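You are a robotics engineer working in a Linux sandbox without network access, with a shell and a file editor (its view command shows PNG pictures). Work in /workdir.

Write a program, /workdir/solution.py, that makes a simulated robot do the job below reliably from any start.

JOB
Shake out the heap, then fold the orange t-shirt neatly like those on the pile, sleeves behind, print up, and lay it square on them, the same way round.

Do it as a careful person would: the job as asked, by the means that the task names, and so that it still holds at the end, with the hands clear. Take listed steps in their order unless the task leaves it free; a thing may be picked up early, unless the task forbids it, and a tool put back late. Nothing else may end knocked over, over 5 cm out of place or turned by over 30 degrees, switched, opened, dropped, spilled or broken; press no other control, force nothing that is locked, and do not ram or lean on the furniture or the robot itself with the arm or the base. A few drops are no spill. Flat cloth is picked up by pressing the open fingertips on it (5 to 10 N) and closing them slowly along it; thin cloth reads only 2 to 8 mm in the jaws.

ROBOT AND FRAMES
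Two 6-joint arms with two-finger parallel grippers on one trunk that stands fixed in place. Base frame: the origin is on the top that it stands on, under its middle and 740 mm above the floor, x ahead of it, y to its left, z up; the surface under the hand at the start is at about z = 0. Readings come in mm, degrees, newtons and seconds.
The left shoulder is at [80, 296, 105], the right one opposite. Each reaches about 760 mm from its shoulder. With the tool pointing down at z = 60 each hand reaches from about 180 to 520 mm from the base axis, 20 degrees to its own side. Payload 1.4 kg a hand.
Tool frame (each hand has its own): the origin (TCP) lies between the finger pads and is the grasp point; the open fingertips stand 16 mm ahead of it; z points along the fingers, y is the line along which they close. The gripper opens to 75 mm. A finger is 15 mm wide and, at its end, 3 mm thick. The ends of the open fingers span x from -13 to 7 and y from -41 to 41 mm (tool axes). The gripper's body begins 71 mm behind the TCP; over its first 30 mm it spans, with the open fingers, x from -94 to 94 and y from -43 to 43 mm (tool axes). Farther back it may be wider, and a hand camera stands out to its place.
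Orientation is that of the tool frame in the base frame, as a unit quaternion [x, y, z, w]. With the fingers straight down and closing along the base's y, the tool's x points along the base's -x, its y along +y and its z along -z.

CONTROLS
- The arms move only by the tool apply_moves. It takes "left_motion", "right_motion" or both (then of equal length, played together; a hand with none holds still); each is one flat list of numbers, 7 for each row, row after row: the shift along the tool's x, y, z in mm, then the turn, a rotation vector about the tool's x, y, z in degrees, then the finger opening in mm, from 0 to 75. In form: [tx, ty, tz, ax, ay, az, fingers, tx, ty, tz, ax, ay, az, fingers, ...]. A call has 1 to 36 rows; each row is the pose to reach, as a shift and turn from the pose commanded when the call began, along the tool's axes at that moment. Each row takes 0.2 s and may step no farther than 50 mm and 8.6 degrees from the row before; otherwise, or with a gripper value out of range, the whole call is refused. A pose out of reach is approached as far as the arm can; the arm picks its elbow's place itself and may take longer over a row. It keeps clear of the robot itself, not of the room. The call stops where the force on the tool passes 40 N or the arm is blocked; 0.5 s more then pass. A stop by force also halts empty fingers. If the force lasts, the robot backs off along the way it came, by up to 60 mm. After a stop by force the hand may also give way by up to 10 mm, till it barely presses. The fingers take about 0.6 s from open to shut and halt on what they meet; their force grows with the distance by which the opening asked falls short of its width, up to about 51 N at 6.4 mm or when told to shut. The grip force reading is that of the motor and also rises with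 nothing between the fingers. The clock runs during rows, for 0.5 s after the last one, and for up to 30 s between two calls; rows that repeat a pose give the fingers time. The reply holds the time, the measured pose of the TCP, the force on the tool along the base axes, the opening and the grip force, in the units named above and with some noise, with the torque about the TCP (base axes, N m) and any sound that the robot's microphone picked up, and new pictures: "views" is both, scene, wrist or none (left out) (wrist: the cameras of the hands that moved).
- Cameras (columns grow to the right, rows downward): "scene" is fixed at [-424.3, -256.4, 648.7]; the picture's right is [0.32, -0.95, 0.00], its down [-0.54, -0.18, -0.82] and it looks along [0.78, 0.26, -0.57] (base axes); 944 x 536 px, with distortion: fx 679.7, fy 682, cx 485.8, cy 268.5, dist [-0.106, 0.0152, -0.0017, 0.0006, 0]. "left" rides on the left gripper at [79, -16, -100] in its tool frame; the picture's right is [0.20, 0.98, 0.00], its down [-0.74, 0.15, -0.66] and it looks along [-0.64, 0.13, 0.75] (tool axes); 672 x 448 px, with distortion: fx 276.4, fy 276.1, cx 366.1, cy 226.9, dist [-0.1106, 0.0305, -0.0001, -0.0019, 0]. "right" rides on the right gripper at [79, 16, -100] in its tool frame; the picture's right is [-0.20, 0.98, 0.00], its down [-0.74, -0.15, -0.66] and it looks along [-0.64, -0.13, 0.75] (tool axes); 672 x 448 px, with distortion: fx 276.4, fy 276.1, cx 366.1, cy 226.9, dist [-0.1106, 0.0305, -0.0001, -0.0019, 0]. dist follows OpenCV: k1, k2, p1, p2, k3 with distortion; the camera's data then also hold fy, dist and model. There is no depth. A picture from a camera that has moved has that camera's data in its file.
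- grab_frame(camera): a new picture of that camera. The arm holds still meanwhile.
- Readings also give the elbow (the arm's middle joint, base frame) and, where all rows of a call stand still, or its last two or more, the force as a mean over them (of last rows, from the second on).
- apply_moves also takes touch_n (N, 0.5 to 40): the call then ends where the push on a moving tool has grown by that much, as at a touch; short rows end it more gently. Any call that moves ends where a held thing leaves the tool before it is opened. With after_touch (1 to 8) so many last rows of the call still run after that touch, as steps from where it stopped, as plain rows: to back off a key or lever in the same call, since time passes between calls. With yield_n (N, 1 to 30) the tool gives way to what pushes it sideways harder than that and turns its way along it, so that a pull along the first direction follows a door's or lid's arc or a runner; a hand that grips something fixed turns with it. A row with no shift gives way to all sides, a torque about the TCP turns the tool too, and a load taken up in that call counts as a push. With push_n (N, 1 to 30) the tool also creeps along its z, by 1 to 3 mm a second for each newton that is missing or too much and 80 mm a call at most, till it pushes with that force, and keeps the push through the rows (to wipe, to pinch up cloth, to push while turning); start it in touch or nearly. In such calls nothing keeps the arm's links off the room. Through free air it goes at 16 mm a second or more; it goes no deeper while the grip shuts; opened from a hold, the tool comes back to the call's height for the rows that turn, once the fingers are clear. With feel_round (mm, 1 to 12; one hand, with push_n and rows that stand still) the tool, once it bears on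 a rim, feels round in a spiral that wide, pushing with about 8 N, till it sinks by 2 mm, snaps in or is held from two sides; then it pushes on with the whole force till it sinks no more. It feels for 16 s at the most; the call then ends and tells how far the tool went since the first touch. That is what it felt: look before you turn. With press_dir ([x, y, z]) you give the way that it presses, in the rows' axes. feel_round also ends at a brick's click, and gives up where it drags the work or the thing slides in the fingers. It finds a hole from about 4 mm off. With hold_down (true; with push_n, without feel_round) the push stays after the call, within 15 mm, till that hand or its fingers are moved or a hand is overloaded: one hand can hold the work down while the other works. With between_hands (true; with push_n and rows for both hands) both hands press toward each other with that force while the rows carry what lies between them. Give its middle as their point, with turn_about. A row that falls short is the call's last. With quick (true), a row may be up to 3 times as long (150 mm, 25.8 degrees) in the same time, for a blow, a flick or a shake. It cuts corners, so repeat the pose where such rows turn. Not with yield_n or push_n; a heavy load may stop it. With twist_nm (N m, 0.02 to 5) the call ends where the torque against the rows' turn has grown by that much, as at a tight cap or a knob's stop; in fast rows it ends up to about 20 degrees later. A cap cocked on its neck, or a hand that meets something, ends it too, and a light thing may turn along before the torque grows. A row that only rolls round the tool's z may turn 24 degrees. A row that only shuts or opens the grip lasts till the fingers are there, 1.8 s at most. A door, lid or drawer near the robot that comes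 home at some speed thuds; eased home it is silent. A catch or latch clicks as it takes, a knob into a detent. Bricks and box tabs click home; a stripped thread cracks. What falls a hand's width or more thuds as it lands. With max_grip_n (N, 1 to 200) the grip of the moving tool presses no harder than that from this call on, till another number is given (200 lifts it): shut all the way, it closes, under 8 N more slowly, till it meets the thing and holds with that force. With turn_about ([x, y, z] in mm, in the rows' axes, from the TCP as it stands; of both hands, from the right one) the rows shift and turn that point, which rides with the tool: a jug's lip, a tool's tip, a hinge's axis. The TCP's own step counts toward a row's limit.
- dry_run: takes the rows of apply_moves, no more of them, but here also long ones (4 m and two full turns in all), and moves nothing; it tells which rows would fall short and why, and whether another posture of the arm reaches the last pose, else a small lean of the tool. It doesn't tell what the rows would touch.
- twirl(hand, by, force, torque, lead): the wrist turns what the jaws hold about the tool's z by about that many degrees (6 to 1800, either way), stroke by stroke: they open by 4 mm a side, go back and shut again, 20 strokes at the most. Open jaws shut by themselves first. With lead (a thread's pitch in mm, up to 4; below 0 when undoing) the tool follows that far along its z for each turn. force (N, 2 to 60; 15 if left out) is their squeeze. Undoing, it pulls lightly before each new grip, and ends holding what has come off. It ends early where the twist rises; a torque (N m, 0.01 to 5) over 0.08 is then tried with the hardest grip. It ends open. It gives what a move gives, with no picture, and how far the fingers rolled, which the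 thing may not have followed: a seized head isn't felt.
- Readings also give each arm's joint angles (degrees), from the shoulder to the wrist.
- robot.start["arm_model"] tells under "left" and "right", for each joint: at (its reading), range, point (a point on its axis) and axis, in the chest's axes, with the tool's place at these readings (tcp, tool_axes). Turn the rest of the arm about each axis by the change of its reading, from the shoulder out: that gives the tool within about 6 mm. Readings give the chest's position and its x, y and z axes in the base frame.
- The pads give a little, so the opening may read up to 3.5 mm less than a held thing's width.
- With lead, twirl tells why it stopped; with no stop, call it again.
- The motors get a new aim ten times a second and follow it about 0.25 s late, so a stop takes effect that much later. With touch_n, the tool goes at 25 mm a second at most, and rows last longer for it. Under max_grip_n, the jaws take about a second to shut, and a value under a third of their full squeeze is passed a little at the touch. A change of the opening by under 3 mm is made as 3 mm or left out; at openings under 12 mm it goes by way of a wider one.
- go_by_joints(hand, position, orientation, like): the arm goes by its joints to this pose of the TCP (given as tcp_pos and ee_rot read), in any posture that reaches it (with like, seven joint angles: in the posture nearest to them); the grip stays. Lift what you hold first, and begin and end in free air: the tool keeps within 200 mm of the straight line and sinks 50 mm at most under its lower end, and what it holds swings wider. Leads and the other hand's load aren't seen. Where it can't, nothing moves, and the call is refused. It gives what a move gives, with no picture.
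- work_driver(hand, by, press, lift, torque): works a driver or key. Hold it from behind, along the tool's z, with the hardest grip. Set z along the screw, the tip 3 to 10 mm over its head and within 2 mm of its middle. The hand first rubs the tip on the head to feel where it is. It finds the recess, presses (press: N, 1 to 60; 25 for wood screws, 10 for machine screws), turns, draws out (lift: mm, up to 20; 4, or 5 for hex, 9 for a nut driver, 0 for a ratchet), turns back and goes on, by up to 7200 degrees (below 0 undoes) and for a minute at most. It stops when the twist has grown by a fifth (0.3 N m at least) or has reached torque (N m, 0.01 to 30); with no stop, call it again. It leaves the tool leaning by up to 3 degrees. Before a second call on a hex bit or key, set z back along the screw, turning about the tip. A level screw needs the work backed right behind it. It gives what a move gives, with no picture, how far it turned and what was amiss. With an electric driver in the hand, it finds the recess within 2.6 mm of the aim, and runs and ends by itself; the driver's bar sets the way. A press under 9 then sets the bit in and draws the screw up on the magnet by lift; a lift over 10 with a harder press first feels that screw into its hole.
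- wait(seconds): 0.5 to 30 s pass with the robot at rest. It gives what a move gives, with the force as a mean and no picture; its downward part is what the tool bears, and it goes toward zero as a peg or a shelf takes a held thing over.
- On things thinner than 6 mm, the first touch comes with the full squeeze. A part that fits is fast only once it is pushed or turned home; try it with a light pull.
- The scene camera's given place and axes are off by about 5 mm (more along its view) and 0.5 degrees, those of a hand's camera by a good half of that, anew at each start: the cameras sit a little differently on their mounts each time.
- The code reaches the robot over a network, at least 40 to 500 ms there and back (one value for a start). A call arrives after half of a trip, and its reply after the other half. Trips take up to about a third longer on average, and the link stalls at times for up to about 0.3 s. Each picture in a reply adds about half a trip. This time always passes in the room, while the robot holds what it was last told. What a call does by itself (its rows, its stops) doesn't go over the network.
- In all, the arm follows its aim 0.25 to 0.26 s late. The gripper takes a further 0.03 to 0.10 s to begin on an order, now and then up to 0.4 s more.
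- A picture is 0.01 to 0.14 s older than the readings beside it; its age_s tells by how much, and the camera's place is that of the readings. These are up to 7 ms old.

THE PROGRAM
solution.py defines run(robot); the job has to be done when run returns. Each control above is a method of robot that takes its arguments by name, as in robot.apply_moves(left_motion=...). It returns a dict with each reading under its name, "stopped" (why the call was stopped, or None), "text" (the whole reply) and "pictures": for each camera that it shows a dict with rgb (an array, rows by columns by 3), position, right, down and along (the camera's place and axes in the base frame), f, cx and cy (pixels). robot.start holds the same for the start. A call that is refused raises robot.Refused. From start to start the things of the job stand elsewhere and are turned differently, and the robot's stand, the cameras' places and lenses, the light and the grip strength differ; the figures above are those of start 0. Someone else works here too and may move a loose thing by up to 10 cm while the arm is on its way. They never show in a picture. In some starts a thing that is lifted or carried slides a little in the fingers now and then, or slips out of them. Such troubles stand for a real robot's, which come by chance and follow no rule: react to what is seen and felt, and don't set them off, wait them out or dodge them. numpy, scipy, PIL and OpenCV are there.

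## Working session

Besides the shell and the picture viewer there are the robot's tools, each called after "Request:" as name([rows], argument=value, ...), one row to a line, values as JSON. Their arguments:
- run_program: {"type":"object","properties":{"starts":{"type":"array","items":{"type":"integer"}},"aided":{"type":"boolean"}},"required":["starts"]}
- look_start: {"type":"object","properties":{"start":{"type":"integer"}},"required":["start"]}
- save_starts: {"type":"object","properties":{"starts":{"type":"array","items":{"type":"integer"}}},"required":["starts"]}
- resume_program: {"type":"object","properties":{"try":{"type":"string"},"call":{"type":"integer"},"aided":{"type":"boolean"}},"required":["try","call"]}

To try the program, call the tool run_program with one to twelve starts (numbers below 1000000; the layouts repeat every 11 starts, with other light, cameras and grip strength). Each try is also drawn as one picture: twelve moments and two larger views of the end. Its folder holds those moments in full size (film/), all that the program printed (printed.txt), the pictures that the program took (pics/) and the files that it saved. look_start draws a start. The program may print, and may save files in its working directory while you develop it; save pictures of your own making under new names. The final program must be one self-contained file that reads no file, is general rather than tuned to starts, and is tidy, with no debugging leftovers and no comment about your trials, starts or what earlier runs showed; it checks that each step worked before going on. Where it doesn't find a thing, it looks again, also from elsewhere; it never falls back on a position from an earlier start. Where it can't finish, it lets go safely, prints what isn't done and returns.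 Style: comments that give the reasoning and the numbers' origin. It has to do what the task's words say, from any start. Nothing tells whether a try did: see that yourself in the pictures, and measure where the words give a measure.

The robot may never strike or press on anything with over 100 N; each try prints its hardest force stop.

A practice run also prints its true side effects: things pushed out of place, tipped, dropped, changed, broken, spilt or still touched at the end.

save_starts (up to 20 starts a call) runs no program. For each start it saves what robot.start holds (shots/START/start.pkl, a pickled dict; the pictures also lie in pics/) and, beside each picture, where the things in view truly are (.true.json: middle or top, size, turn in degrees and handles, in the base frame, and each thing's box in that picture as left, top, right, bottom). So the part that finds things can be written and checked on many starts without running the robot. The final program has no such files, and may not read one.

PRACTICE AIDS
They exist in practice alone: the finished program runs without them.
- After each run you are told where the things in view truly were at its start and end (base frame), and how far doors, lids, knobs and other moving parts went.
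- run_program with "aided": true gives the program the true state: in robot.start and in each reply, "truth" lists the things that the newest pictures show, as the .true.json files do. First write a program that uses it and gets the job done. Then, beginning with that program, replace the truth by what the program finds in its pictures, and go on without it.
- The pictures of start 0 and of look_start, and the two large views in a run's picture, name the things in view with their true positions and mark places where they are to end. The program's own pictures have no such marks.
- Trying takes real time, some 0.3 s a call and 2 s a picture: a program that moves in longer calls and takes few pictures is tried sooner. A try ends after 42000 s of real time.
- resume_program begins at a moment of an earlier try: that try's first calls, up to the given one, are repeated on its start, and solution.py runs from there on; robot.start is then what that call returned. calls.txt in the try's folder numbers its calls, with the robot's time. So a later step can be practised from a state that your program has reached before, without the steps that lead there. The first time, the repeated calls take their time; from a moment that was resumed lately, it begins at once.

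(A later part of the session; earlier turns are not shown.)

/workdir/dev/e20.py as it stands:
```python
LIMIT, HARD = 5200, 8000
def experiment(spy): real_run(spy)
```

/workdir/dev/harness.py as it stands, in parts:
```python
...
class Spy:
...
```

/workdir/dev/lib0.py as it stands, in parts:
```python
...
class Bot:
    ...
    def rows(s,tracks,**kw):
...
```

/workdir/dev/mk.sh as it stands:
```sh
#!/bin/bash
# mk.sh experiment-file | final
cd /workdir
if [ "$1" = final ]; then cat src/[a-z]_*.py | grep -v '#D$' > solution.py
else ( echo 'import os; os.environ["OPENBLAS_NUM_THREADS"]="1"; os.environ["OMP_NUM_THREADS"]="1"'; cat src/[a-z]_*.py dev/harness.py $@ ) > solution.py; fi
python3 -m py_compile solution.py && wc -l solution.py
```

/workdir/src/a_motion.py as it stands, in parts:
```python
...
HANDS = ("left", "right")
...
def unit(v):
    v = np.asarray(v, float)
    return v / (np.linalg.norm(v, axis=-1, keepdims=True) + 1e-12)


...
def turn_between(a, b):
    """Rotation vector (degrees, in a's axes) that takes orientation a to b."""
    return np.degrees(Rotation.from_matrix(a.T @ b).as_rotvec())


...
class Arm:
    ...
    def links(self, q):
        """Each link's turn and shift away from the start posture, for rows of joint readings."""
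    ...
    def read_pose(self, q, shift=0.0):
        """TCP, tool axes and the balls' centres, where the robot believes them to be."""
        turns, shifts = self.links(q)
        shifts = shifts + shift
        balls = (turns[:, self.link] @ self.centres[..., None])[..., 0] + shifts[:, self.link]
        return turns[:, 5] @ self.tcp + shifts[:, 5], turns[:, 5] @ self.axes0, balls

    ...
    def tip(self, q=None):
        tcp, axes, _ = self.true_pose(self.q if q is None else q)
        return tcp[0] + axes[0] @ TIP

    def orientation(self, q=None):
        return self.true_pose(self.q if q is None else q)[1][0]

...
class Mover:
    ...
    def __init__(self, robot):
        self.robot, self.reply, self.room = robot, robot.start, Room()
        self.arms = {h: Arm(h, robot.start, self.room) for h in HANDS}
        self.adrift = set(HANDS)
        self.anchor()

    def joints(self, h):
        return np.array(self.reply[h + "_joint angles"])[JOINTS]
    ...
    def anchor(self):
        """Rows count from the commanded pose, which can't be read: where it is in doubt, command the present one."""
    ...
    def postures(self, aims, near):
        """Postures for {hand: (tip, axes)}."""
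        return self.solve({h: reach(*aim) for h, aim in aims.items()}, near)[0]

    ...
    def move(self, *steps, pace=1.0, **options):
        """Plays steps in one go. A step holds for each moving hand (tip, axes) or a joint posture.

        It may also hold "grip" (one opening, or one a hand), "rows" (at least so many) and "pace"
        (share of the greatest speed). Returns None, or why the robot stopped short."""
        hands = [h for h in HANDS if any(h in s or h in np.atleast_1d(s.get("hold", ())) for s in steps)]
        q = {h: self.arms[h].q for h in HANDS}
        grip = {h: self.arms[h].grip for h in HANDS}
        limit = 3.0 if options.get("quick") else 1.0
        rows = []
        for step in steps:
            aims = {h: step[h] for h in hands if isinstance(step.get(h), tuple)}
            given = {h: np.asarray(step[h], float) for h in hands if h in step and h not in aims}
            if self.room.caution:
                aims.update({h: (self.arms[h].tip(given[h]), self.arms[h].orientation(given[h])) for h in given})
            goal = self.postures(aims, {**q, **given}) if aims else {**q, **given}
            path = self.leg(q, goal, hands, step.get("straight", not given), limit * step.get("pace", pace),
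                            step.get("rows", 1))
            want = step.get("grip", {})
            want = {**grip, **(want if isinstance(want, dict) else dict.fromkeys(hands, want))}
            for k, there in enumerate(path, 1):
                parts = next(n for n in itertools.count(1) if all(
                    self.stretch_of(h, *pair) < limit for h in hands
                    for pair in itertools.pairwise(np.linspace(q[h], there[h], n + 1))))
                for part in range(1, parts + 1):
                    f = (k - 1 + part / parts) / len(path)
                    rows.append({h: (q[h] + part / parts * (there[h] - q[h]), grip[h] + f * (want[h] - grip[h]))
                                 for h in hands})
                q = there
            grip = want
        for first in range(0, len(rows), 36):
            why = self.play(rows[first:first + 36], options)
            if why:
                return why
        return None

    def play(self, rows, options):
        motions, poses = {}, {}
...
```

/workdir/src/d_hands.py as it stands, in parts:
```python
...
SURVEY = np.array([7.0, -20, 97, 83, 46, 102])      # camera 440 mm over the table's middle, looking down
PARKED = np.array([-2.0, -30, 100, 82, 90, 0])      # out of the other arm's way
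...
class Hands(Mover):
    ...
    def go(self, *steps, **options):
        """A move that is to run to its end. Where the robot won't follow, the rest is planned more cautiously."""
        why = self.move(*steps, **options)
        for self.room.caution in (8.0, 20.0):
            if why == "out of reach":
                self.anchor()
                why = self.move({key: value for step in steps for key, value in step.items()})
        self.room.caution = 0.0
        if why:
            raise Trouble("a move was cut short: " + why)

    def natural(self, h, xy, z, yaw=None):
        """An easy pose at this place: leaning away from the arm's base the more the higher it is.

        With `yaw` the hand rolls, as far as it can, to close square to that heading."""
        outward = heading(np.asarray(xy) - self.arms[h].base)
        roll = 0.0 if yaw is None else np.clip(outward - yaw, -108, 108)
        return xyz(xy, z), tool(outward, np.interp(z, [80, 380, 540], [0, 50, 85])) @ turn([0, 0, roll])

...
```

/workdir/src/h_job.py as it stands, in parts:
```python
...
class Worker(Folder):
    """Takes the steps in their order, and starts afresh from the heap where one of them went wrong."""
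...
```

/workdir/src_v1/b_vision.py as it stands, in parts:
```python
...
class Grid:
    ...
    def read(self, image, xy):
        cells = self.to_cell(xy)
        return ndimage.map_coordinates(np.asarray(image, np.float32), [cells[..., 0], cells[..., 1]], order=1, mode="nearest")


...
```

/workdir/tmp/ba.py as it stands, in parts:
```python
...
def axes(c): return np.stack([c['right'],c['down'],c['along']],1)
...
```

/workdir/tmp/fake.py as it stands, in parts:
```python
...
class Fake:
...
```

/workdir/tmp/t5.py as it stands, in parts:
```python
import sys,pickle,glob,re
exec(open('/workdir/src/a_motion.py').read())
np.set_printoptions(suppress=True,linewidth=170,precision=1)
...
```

View /workdir/tmp/m1.jpg

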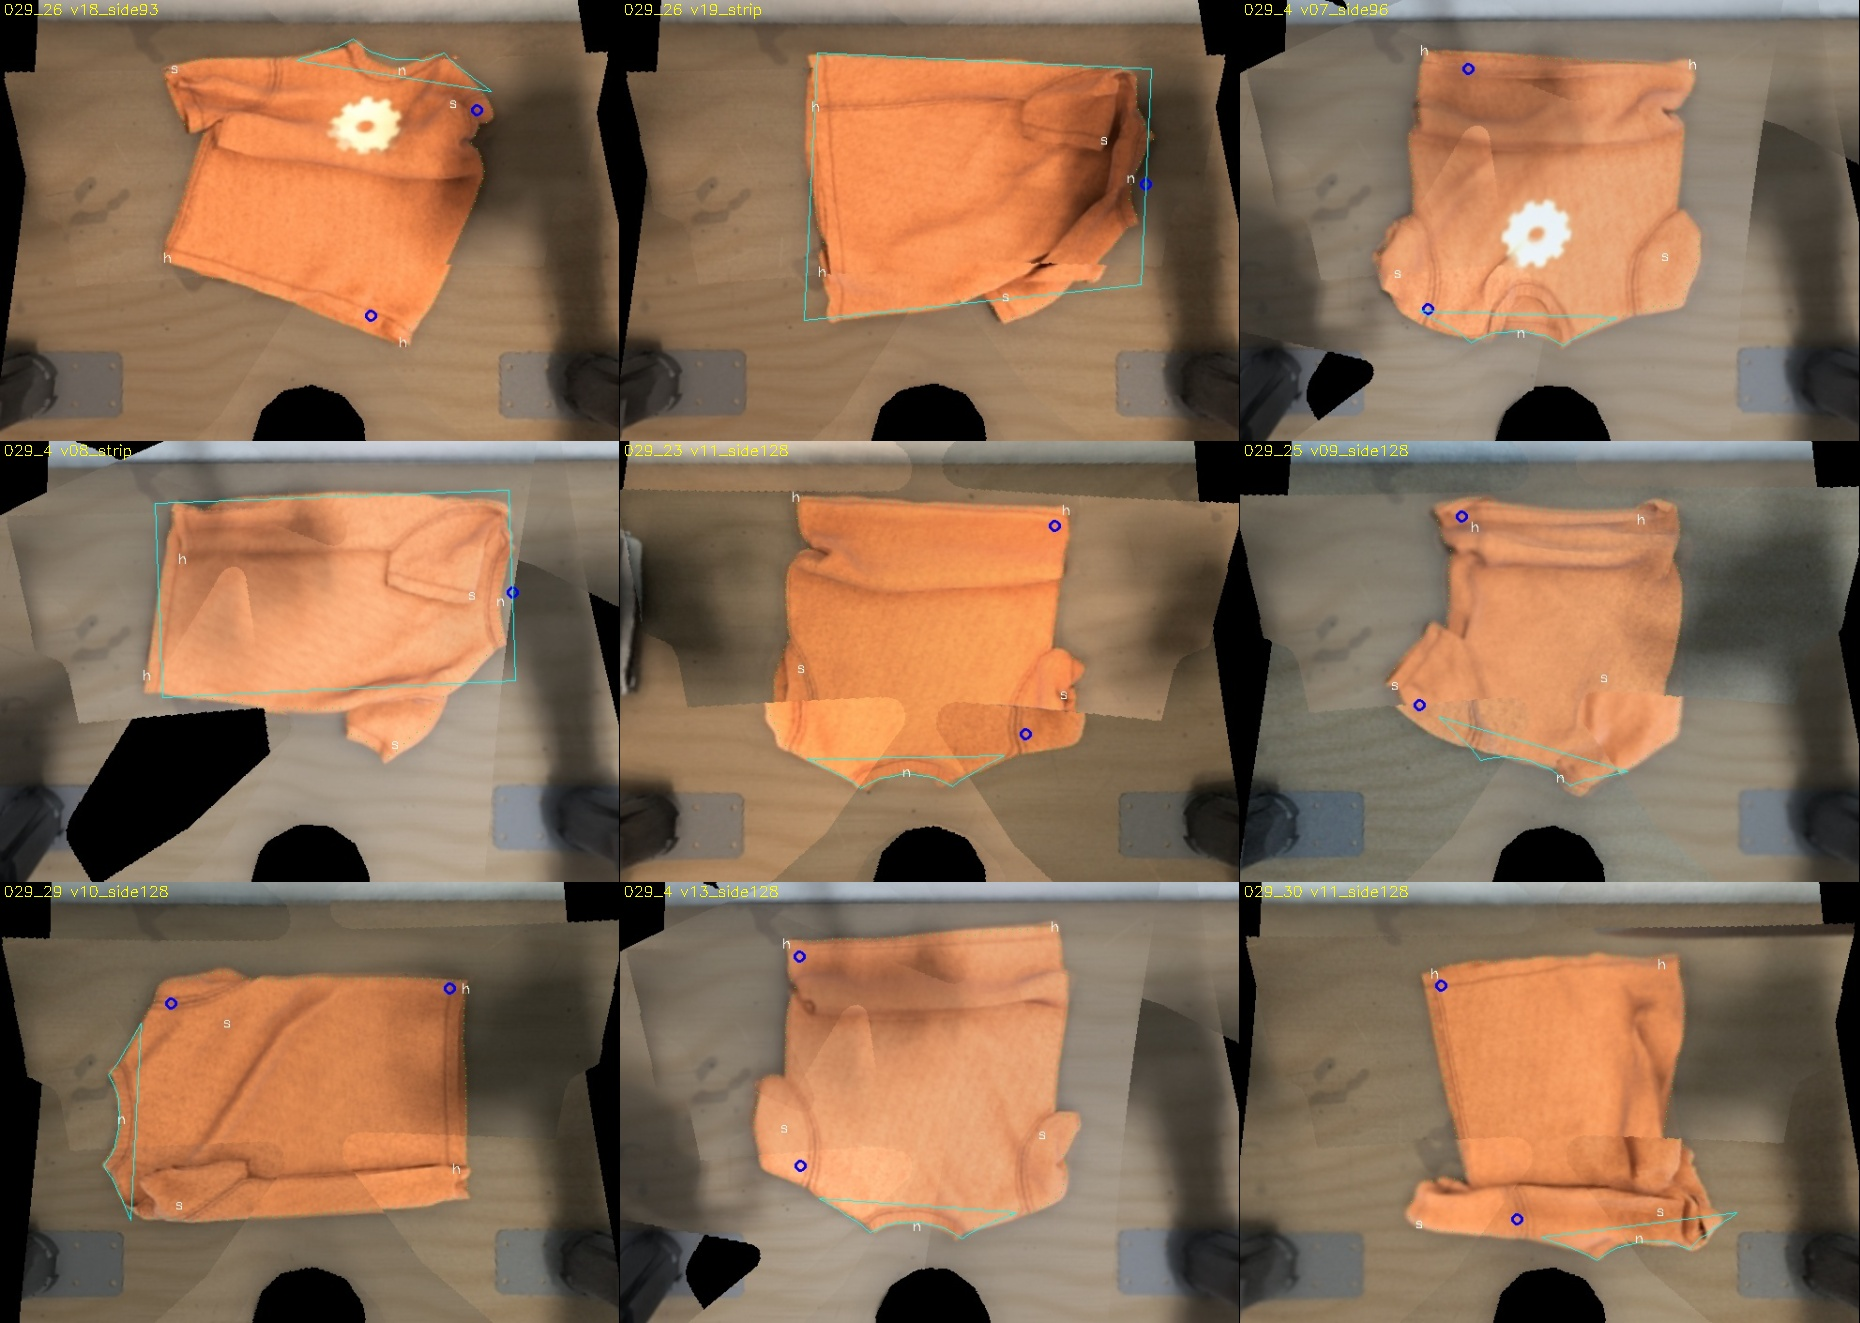

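```bash
cd /workdir/runs; for s in 23 25 4; do grep -B7 -m1 "^MISSED" 029_start$s/log.txt | cut -c1-170; echo; done; echo; grep -h -B1 -A1 "^level" 029_start*/log.txt | grep -E "8 rows" | sed -E 's/.*wall=[0-9]+ //' | grep -oE "o[0-9.]+ " | sort -n -k1.2 | uniq -c | awk '{printf "%s:%s ", $2, $1}'
```

```text
  view 11 side128 call 143 area 85776 unseen 0
cost 66.84876135649344
#144 apply 36 rows t=397.4 wall=3576  | l [152. -96.  70.] F[-0.  0.  0.] o27.8 g0 | r [ 375. -139.   68.] F[ 1. -0.  1.] o28.1 g0
#145 apply 4 rows t=399.2 wall=3593  | l [151. -96.  23.] F[-1. -0. 10.] o27.8 g0 | r [ 381. -134.   15.] F[-0. -0.  7.] o28.1 g0
level {'left': np.float64(10.451617501952507), 'right': np.float64(9.356438605103678)}
#146 apply 8 rows t=401.9 wall=3656  | l [151. -98.  24.] F[0. 1. 3.] o0.0 g10 | r [ 382. -133.   16.] F[1. 0. 2.] o2.2 g50
#147 apply 5 rows t=403.8 wall=3697  | l [150. -93.  82.] F[-0.  1. -1.] o30.0 g0 | r [ 374. -137.   74.] F[-0. -0. -1.] o30.3 g0
MISSED

  view 9 side128 call 122 area 73072 unseen 0
cost 107.34768664643926
#123 apply 22 rows t=300.5 wall=3472  | l [380.  98.  70.] F[ 1. -1.  1.] o27.8 g0 | r [185. 130.  68.] F[-1. -4. -1.] o27.8 g0
#124 apply 4 rows t=302.1 wall=3492  | l [387.  91.  20.] F[-1.  0.  6.] o27.8 g0 | r [186. 130.  21.] F[-1. -2.  6.] o27.8 g0
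level {'right': np.float64(10.80440247912914), 'left': np.float64(11.710056798612463)}
#125 apply 8 rows t=304.5 wall=3546  | l [386.  94.  20.] F[-0. -0.  1.] o1.9 g51 | r [186. 130.  21.] F[ 0. -1.  3.] o0.0 g39
#126 apply 5 rows t=306.3 wall=3578  | l [380. 100.  81.] F[-1.  1. -1.] o30.6 g0 | r [188. 130.  78.] F[ 0.  1. -0.] o30.1 g0
MISSED

  view 13 side128 call 217 area 92240 unseen 0
cost 59.943460130704366
#218 apply 17 rows t=536.1 wall=5144  | l [352. 164.  56.] F[-5.  6. -1.] o27.7 g0 | r [182. 113.  79.] F[ 3. -8.  1.] o27.7 g0
#219 apply 4 rows t=537.7 wall=5166  | l [352. 161.  16.] F[-9.  8. 19.] o27.3 g0 | r [178. 116.  32.] F[ 1. -9.  5.] o27.3 g0
level {'right': np.float64(18.178609339169604), 'left': np.float64(5.1173592693774985)}
#220 apply 8 rows t=540.2 wall=5219  | l [351. 150.  15.] F[-10.   3.  15.] o0.0 g39 | r [174. 119.  33.] F[ 2. -6.  2.] o0.0 g42
#221 apply 6 rows t=542.5 wall=5267  | l [377. 143.  73.] F[1. 0. 0.] o29.6 g0 | r [156. 136.  89.] F[-1.  3.  1.] o30.4 g0
MISSED


o0.0:13 o1.1:1 o1.4:1 o1.6:1 o1.7:1 o1.8:1 o1.9:1 o2.1:3 o2.2:6 o2.3:2 o2.4:2 o2.5:1 o2.6:1 o2.7:8 o2.8:3 o2.9:6 o3.0:5 o3.1:10 o3.2:8 o3.3:9 o3.4:17 o3.5:12 o3.6:18 o3.7:2 o3.8:8 o3.9:16 o4.0:14 o4.1:10 o4.2:19 o4.3:5 o4.4:6 o4.5:5 o4.6:1 o4.7:3 o4.8:3 o4.9:3 o5.1:2 o5.2:2 o5.9:1 o6.0:1 o6.6:1 o7.2:1 o7.4:1 o7.6:1 
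```

```bash
cd /workdir; cat tmp/t60.py; cat tmp/fake.py; cat tmp/lv.py; grep -vE "truth" runs/022_start5/log.txt | cut -c1-170
```

```text
# smoke test of the fold steps on the kinematic robot, plain and mirrored
from lv import *
from fake import Fake
import sys
side=float(sys.argv[1])
f=Fake(ns); spy=Spy(f); ns['SPY']=spy; w=Worker(spy); w.room.far=445; w.room.left,w.room.right=(462,-732) if side<0 else (757,-433); f.room=w.room
w.lead='right' if side<0 else 'left'
for k in ('show','shots','show_box'): ns[k]=lambda *a,**k: None
ns['log']=lambda *a: None if str(a[0]).startswith('#') else print('   ',*a,flush=True)
w.half=np.array([96.5,85.5]); w.pile=np.array([278,200*side,0.])
def get(run,v,z=3):
    P=loadv('/workdir/runs/%s_start5/v%02d.pkl'%(run,v))
    if side>0:
        for p in P:
            p.rgb=np.ascontiguousarray(p.rgb[:,::-1]); p.free=np.ascontiguousarray(p.free[:,::-1]); p.matrix[0,2]=p.rgb.shape[1]-1-p.matrix[0,2]; p.dist[3]*=-1
            p.place=p.place*[1,-1,1]; p.axes=p.axes*np.array([[1],[-1],[1]])*[-1,1,1]
    return Sight(P,w.room,z)
def step(name,fn):
    w.travel(dict.fromkeys(HANDS,SURVEY),OPEN); t=time.time(); print('==',name,flush=True)
    try: fn()
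    except Trouble as e: print('TROUBLE',e); w.put_down()
    print('   %.0fs'%(time.time()-t))
step('cross',lambda: w.lay_crosswise(Flat(get('022',1)),91,83))
step('near',lambda: w.fold_near_side(Strip(get('022',2,8),side)))
step('half',lambda: w.fold_in_half(Strip(get('024',1,10),side)))
like=2*w.half+[0,6]
step('swing',lambda: w.swing_round(Packet(get('024',2,20),direction(-90*side),like),w.place(READY)))
step('carry',lambda: w.carry(Packet(get('025',5,20),direction(-45*side),like)))
step('recarry',lambda: w.carry(Packet(get('025',7,67),direction(0),like),41))
# a kinematic stand-in for the robot, to catch programming errors and to look at planned paths
import pickle,numpy as np
from scipy.spatial.transform import Rotation as Rot
class Fake:
    class Refused(Exception): pass
    def __init__(s,ns,st=0):
        s.ns=ns; s.start=pickle.load(open(f'/workdir/shots/{st}/start.pkl','rb')); s.r=dict(s.start); s.r.pop('truth',None)
        s.arms={h:ns['Arm'](h,s.start,ns['Room']()) for h in ns['HANDS']}; s.q={h:a.zero.copy() for h,a in s.arms.items()}
        s.cmd={h:a.commanded for h,a in s.arms.items()}; s.t=0; s.worst=(1e9,)
    def ik(s,h,p,R):
        a=s.arms[h]; q=s.q[h].copy(); probe=np.vstack([np.zeros(6),.02*np.eye(6)])
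        for _ in range(30):
            t,A,_=a.read_pose(q+probe); m=np.hstack([t-p,3*s.ns['turn_between'](R,A)])
            if np.abs(m[0]).max()<.05: break
            J=(m[1:]-m[0])/.02; d=np.linalg.solve(J@J.T+.01*np.eye(6),-J@m[0]); q=np.clip(q+d*min(1,15/np.abs(d).max()),a.limits[:,0]-2,a.limits[:,1]+2)
        if np.abs(m[0]).max()>3: print('  IK miss',h,m[0].round(1),q.round())
        s.q[h]=q
    def reply(s):
        for h,a in s.arms.items():
            t,A,_=a.read_pose(s.q[h]); s.r[h+'_tcp_pos']=list(t[0]); s.r[h+'_ee_rot']=list(Rot.from_matrix(A[0]).as_quat()); s.r[h+'_joint angles']=list(np.insert(s.q[h],2,0))
        s.r['stopped']=None; s.r['text']=''; s.r['time']=s.t; return dict(s.r)
    def go_by_joints(s,**k): return s.reply()
    def grab_frame(s,camera): return s.reply()
    def wait(s,seconds): return s.reply()
    def apply_moves(s,**k):
        T={h:np.reshape(k[h+'_motion'],(-1,7)) for h in s.arms if h+'_motion' in k}; n=len(next(iter(T.values()))); base=dict(s.cmd); lim=3 if k.get('quick') else 1
        for i in range(n):
            for h,t in T.items():
                p=base[h][0]+base[h][1]@t[i,:3]; R=base[h][1]@s.ns['turn'](t[i,3:6])
                if np.linalg.norm(p-s.cmd[h][0])>50*lim or np.linalg.norm(s.ns['turn_between'](s.cmd[h][1],R))>8.6*lim or not 0<=t[i,6]<=75: raise s.Refused('row %d %s'%(i,t[i]))
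                s.cmd[h]=(p,R); s.ik(h,p,R); s.r[h+'_opening']=max(t[i,6],3)
            for h in T:
                a=s.arms[h]; a.room=s.room if hasattr(s,'room') else a.room; o=s.arms[s.ns['OTHER'][h]].balls(s.q[s.ns['OTHER'][h]])[None,:,:3]
                c=a.crowding(s.q[h][None],a.true_pose(s.q[h])[2],a.read_pose(s.q[h])[2],o)[0]
                if c.max()>6: print('  crowd',h,'row',i,'of',n,round(c.max()),'idx',c.argmax(),a.tip(s.q[h]).round())
        s.t+=.2*n+.5; return s.reply()
import os,time,sys,glob,re,ast; ns={}
exec(open('/workdir/solution.py').read(),ns); globals().update(ns)
def loadv(path):
    out=[]
    for d in pickle.load(open(path,'rb')):
        p=Picture.__new__(Picture); p.__dict__.update(d); p.rgb=cv2.imdecode(d['rgb'],1); p.free=cv2.imdecode(d['free'],0); out.append(p)
    return out
def room_of(run):
    r=Room(); m=re.search(r'calib (\S+) (\S+) (\S+)',open(run+'/log.txt').read())
    r.far,r.left,r.right=map(float,m.groups()) if m else (444,460,-740); return r
def truths(run):
    out={}; t=None
    for l in open(run+'/log.txt'):
        if '   truth' in l:
            try: t=ast.literal_eval(l[l.index('{'):])
            except Exception: pass
        m=re.match(r'\s+view (\d+) (\S+)',l)
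        if m: out[int(m.group(1))]=(m.group(2),t)
    return out
#1 go_by 0 rows t=84.8 wall=3 
#2 go_by 0 rows t=85.8 wall=4 
#3 apply 1 rows t=86.8 wall=5  | l [260. 127. 315.] F[-0. -0. -1.] o73.5 g0 | r [ 260. -128.  316.] F[ 1. -0.  1.] o74.8 g0
#4 wait 0 rows t=88.3 wall=7 
  flat: yoke 1.7 print 2012 up True length 274
  view 1 side98 call 6 area 77620 unseen 0
cost 19.055858780484684
#7 apply 35 rows t=97.9 wall=22  | l [319. 133.  79.] F[1. 0. 0.] o34.0 g0 | r [116. 108.  75.] F[ 0. -1. -1.] o33.8 g0
#8 apply 4 rows t=99.5 wall=30  | l [320. 133.  18.] F[ 1. -0.  7.] o34.0 g0 | r [116. 111.  27.] F[-1. -0.  9.] o33.8 g0
#9 apply 8 rows t=102.1 wall=59  | l [320. 133.  18.] F[-0.  0.  5.] o3.0 g16 | r [116. 110.  28.] F[-1. -1.  4.] o3.5 g25
#10 apply 18 rows t=106.7 wall=111  | l [258.  98. 354.] F[ 0.  1. -1.] o3.0 g16 | r [250. -96. 359.] F[-0.  2.  1.] o3.5 g24
#11 apply 3 rows t=111.1 wall=156  | l [255. 183. 360.] F[-0. -2.  0.] o2.8 g15 | r [ 248. -180.  361.] F[-1.  3.  1.] o3.5 g24
#12 apply 1 rows t=112.1 wall=164  | l [254. 177. 358.] F[ 0. -0. -1.] o2.8 g16 | r [ 248. -176.  362.] F[-1.  3.  2.] o3.5 g24
span 345.5485909055045
#13 apply 4 rows t=113.8 wall=178  | l [256. 179. 358.] F[-0. -1.  0.] o2.8 g15 | r [ 250. -176.  360.] F[-1. -0. -0.] o3.5 g25
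#14 apply 30 rows t=120.9 wall=246  | l [381. 168.  25.] F[-1.  1.  1.] o2.5 g13 | r [ 376. -172.   28.] F[-1. -0. -0.] o3.2 g24
#15 apply 5 rows t=122.8 wall=264  | l [381. 171.  91.] F[-1.  1. -2.] o29.5 g0 | r [ 377. -176.   94.] F[ 0.  0. -0.] o30.2 g0
#16 apply 24 rows t=128.5 wall=272  | l [261. 127. 314.] F[-1. -2. -2.] o73.5 g0 | r [ 261. -127.  314.] F[2. 0. 0.] o75.0 g0
#17 wait 0 rows t=129.8 wall=274 
strip half 90 length 386 misfit 3.1 head -91 [244. 263. 276. 231. 237. 236.] [ 391.3 -203.2]
cost 2.5695820203329554 sleeve tip 279.6339721475455
  view 2 fold1 call 19 area 89436 unseen 0
#20 apply 23 rows t=137.2 wall=287  | l [173. 188.  78.] F[0. 0. 0.] o29.2 g0 | r [125. -66.  76.] F[ 0. -0. -1.] o29.0 g0
#21 apply 4 rows t=138.9 wall=299  | l [174. 187.  19.] F[-1.  0.  7.] o29.2 g0 | r [125. -66.  23.] F[-1.  2. 12.] o29.0 g0
#22 apply 8 rows t=141.4 wall=333  | l [179. 186.  19.] F[ 2. -0.  6.] o3.2 g58 | r [128. -66.  23.] F[-0. -1.  7.] o3.5 g58
travel {'left': np.float64(89.90918769744354), 'right': np.float64(149.27694643453447)}
#23 apply 15 rows t=145.4 wall=387  | l [268. 181.  39.] F[ 2. -1.  0.] o3.0 g58 | r [282. -70.  33.] F[-0.  1.  1.] o3.2 g58
#24 apply 5 rows t=147.3 wall=408  | l [275. 184.  96.] F[ 0. -1. -1.] o28.0 g0 | r [289. -72.  89.] F[-1. -1. -2.] o28.0 g0
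#25 apply 25 rows t=153.5 wall=421  | l [259. 127. 314.] F[1. 0. 2.] o73.0 g0 | r [ 261. -128.  316.] F[0. 0. 1.] o75.0 g0
#26 wait 0 rows t=154.8 wall=424 
strip half 93 length 383 misfit 3.3 head -90 [174. 176. 172. 172. 170. 166.] [ 389.5 -198.4]
  half (30, 30) 233
  half (20, 45) 128
  view 3 strip call 28 area 64088 unseen 0
#29 apply 36 rows t=165.9 wall=443  | l [ 220. -153.   74.] F[ 0. -0. -0.] o47.0 g0 | r [ 363. -214.  130.] F[-0.  0.  0.] o47.2 g0
#30 apply 2 rows t=167.1 wall=446  | l [ 220. -153.   74.] F[-0. -1.  1.] o47.0 g0 | r [ 380. -168.   80.] F[2. 2. 0.] o47.2 g0
#31 apply 4 rows t=168.8 wall=456  | l [ 220. -154.   21.] F[-0. -2.  6.] o47.0 g0 | r [ 384. -163.   21.] F[-1. -1.  6.] o47.2 g0
level {'left': np.float64(10.441372571769444), 'right': np.float64(9.188675413528303)}
#32 apply 8 rows t=171.3 wall=489  | l [ 231. -140.   20.] F[ 0. -3.  2.] o3.5 g22 | r [ 374. -146.   24.] F[ 0. -1.  3.] o4.0 g18
#33 apply 12 rows t=174.6 wall=536  | l [230.  10.  96.] F[ 1. -3.  0.] o3.2 g22 | r [363.  -4.  99.] F[-1. -1. -2.] o3.8 g17
#37 apply 8 rows t=178.2 wall=588  | l [231. 158.  37.] F[ 1. -1.  1.] o3.2 g21 | r [364. 146.  41.] F[-3. -3.  0.] o3.8 g18
#41 apply 5 rows t=181.4 wall=646  | l [226. 179.  94.] F[-0. -1. -1.] o33.8 g0 | r [366. 166. 100.] F[2. 5. 1.] o33.8 g0
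#42 apply 20 rows t=186.4 wall=669  | l [260. 127. 314.] F[-0. -0. -1.] o72.5 g0 | r [ 261. -127.  316.] F[1. 0. 1.] o72.8 g0
#43 wait 0 rows t=187.7 wall=671 
packet [302.9 102.6] 86.0 [177.  188.1] 0.9440617843586361
  view 4 packet call 45 area 31436 unseen 0
```

```bash
cd /workdir; python3 - <<'E'
import re
def sub(f,a,b):
    s=open(f).read(); assert s.count(a)==1,(f,a,s.count(a)); open(f,'w').write(s.replace(a,b))
# remaining steps
sub('src/a_motion.py','''        rows = []
        for step in steps:
''','''        rows, owners = [], []
        for index, step in enumerate(steps):
''')
sub('src/a_motion.py','''                q = there
            grip = want
        for first in range(0, len(rows), 36):
            why = self.play(rows[first:first + 36], options)
            if why:
                return why
''','''                q = there
            grip, owners = want, owners + [index] * (len(rows) - len(owners))
        for first in range(0, len(rows), 36):
            why = self.play(rows[first:first + 36], options)
            if why:
                apart = [sum(np.linalg.norm(row[h][0] - self.arms[h].q) for h in hands) for row in rows[first:first + 36]]
                self.unplayed = steps[owners[first + np.argmin(apart)]:]
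                return why
''')
sub('src/a_motion.py','''        self.adrift = set(HANDS)
        self.anchor()

    def joints''','''        self.adrift = set(HANDS)        # the hands whose commanded pose is in doubt
        self.unplayed = ()              # the steps that were left when a move last stopped short
        self.anchor()

    def joints''')
sub('src/d_hands.py','''        """A move that is to run to its end. Where the robot won't follow, the rest is planned more cautiously."""
        why = self.move(*steps, **options)
        for self.room.caution in (8.0, 20.0):
            if why == "out of reach":
                self.anchor()
                why = self.move({key: value for step in steps for key, value in step.items()})
''','''        """A move that is to run to its end.

        Where the robot won't follow, the rest is planned more cautiously, and at last as a single step."""
        why = self.move(*steps, **options)
        for self.room.caution, direct in ((8.0, False), (20.0, True)):
            if why == "out of reach":
                self.anchor()
                rest = [{key: value for step in self.unplayed for key, value in step.items()}] if direct else self.unplayed
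                why = self.move(*rest, **options)
''')
E
dev/mk.sh dev/e20.py; cat > tmp/t61.py <<'E'
from lv import *
from fake import Fake
f=Fake(ns); spy=Spy(f); ns['SPY']=spy; ns['log']=lambda *a:None; w=Worker(spy); w.room.far=445; w.room.left,w.room.right=462,-732
a=w.arms['right']; print(a.points, a.tcp, a.limits)
for x,y,z in ((260,-172,340),(180,-172,330),(118,-194,325),(95,-194,320),(95,-172,324),(95,-180,324),(110,-180,324),(122,-135,365)):
  for sk in (-30,0,30):
    q=w.postures({'right':w.natural('right',(x,y),z,90+sk-90)},{'left':PARKED,'right':SURVEY})['right']
    T,S=a.links(q); wr=(T[0,3]@a.points[4]+S[0,3]); wr3=(T[0,2]@a.points[3]+S[0,2])
    print(x,y,z,sk,q.round(),a.tip(q).round(),'wrist r %.0f %.0f'%(np.linalg.norm(wr[:2]-a.base),np.linalg.norm(wr3[:2]-a.base)), 'lean %.0f'%np.degrees(np.arccos(-a.orientation(q)[2,2])))
E
cd tmp; python3 t61.py
```

```text
1857 solution.py
[[  59.9 -300.1   64.2]
 [  79.5 -296.2  105.1]
 [ 101.7 -291.8  368.2]
 [ 349.  -242.6  363.2]
 [ 385.6 -235.4  288. ]
 [ 345.8 -243.1  253.9]] [ 297.8 -243.4  124.3] [[-146.  171.]
 [ -86.  116.]
 [  25.  173.]
 [ -86.   86.]
 [   4.  176.]
 [-116.  116.]]
260 -172 340 -30 [ 14. -21.  75.  86.  76.  49.] [ 260. -172.  340.] wrist r 169 91 lean 42
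260 -172 340 0 [ 23. -18.  71.  86.  83.  25.] [ 260. -172.  340.] wrist r 172 93 lean 42
260 -172 340 30 [ 32. -18.  69.  86.  89.   2.] [ 260. -172.  340.] wrist r 174 94 lean 43
180 -172 330 -30 [ 29. -38.  87.  86.  85.  64.] [ 180. -172.  330.] wrist r 81 0 lean 46
180 -172 330 0 [ 32. -35.  83.  86.  83.  36.] [ 180. -172.  330.] wrist r 93 12 lean 46
180 -172 330 30 [ 41. -33.  81.  86.  87.  12.] [ 180. -172.  330.] wrist r 99 18 lean 46
118 -194 325 -30 [ 43. -55.  95.  86.  91.  75.] [ 118. -194.  325.] wrist r 5 88 lean 55
118 -194 325 0 [ 44. -51.  91.  86.  88.  49.] [ 118. -194.  325.] wrist r 7 76 lean 54
118 -194 325 30 [ 51. -48.  89.  86.  89.  24.] [ 118. -194.  325.] wrist r 18 65 lean 54
95 -194 320 -30 [ 57. -60.  98.  86.  94.  86.] [  95. -194.  320.] wrist r 21 104 lean 56
95 -194 320 0 [ 50. -56.  94.  86.  87.  55.] [  95. -194.  320.] wrist r 10 93 lean 56
95 -194 320 30 [ 59. -52.  91.  86.  89.  32.] [  95. -194.  320.] wrist r 3 81 lean 55
95 -172 324 -30 [ 60. -54.  96.  86.  92.  92.] [  95. -172.  324.] wrist r 7 75 lean 52
95 -172 324 0 [ 59. -50.  92.  86.  90.  62.] [  95. -172.  324.] wrist r 21 62 lean 52
95 -172 324 30 [ 66. -46.  89.  86.  91.  38.] [  95. -172.  324.] wrist r 33 50 lean 52
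95 -180 324 -30 [ 60. -56.  97.  86.  93.  90.] [  95. -180.  324.] wrist r 4 87 lean 54
95 -180 324 0 [ 54. -52.  92.  86.  88.  59.] [  95. -180.  324.] wrist r 9 74 lean 53
95 -180 324 30 [ 61. -48.  89.  86.  89.  35.] [  95. -180.  324.] wrist r 21 62 lean 53
110 -180 324 -30 [ 51. -54.  95.  86.  92.  83.] [ 110. -180.  324.] wrist r 7 76 lean 53
110 -180 324 0 [ 51. -50.  91.  86.  89.  55.] [ 110. -180.  324.] wrist r 20 63 lean 52
110 -180 324 30 [ 56. -46.  88.  86.  88.  29.] [ 110. -180.  324.] wrist r 31 52 lean 52
122 -135 365 -30 [ 48. -40.  84.  86.  83.  85.] [ 122. -135.  365.] wrist r 56 27 lean 51
122 -135 365 0 [ 50. -36.  79.  86.  82.  57.] [ 122. -135.  365.] wrist r 68 15 lean 52
122 -135 365 30 [ 54. -33.  75.  86.  81.  30.] [ 122. -135.  365.] wrist r 77 6 lean 53
```

```bash
cd /workdir/tmp; cat >> t61.py <<'E'
print(a.axes.round(2))
for x,y,z in ((260,-172,340),(140,-180,325),(125,-180,325),(118,-194,325),(95,-194,320),(95,-172,324),(110,-180,324),(122,-135,365),(135,-130,90),(100,-100,0)):
  for sk in (-30,30):
    q=w.postures({'right':w.natural('right',(x,y),z,90+sk-90)},{'left':PARKED,'right':SURVEY})['right']
    T,S=a.links(q); out=unit(np.cross(T[0,0]@a.axes[1],[0,0,1])); p=T[0,4]@a.points[5]+S[0,4]
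    probe=np.vstack([np.zeros(6),.02*np.eye(6)]); t,A,_=a.read_pose(q+probe); J=np.hstack([t[1:]-t[0],3*turn_between(A[0],A[1:])])/.02
    print(x,y,z,sk,q.round(),'r5 %.0f'%((p[:2]-a.base)@out[:2]),'smin %.2f'%np.linalg.svd(J)[1][-1])
E
python3 t61.py | tail -27
```

```text
122 -135 365 30 [ 54. -33.  75.  86.  81.  30.] [ 122. -135.  365.] wrist r 77 6 lean 53
[[ 0.   0.   1. ]
 [-0.2  1.   0. ]
 [-0.2  1.   0. ]
 [-0.2  1.   0. ]
 [-1.  -0.2  0. ]
 [-0.  -0.  -1. ]]
260 -172 340 -30 [ 14. -21.  75.  86.  76.  49.] r5 160 smin 1.07
260 -172 340 30 [ 32. -18.  69.  86.  89.   2.] r5 168 smin 1.08
140 -180 325 -30 [ 41. -48.  92.  86.  90.  74.] r5 34 smin 0.06
140 -180 325 30 [ 47. -42.  86.  86.  87.  20.] r5 56 smin 0.25
125 -180 325 -30 [ 45. -51.  94.  86.  90.  77.] r5 21 smin 0.06
125 -180 325 30 [ 50. -44.  87.  86.  87.  24.] r5 44 smin 0.15
118 -194 325 -30 [ 43. -55.  95.  86.  91.  75.] r5 1 smin 0.25
118 -194 325 30 [ 51. -48.  89.  86.  89.  24.] r5 23 smin 0.05
95 -194 320 -30 [ 57. -60.  98.  86.  94.  86.] r5 -14 smin 0.40
95 -194 320 30 [ 59. -52.  91.  86.  89.  32.] r5 9 smin 0.18
95 -172 324 -30 [ 60. -54.  96.  86.  92.  92.] r5 11 smin 0.15
95 -172 324 30 [ 66. -46.  89.  86.  91.  38.] r5 36 smin 0.07
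110 -180 324 -30 [ 51. -54.  95.  86.  92.  83.] r5 11 smin 0.16
110 -180 324 30 [ 56. -46.  88.  86.  88.  29.] r5 34 smin 0.06
122 -135 365 -30 [ 48. -40.  84.  86.  83.  85.] r5 58 smin 0.27
122 -135 365 30 [ 54. -33.  75.  86.  81.  30.] r5 80 smin 0.44
135 -130 90 -30 [ 53. -21. 126.  73.  90.  83.] r5 182 smin 1.40
135 -130 90 30 [ 60. -13. 120.  71.  90.  30.] r5 216 smin 1.65
100 -100 0 -30 [ 67. -12. 141.  51.  90.  96.] r5 195 smin 1.47
100 -100 0 30 [ 71.  -3. 133.  50.  90.  41.] r5 233 smin 1.71
```

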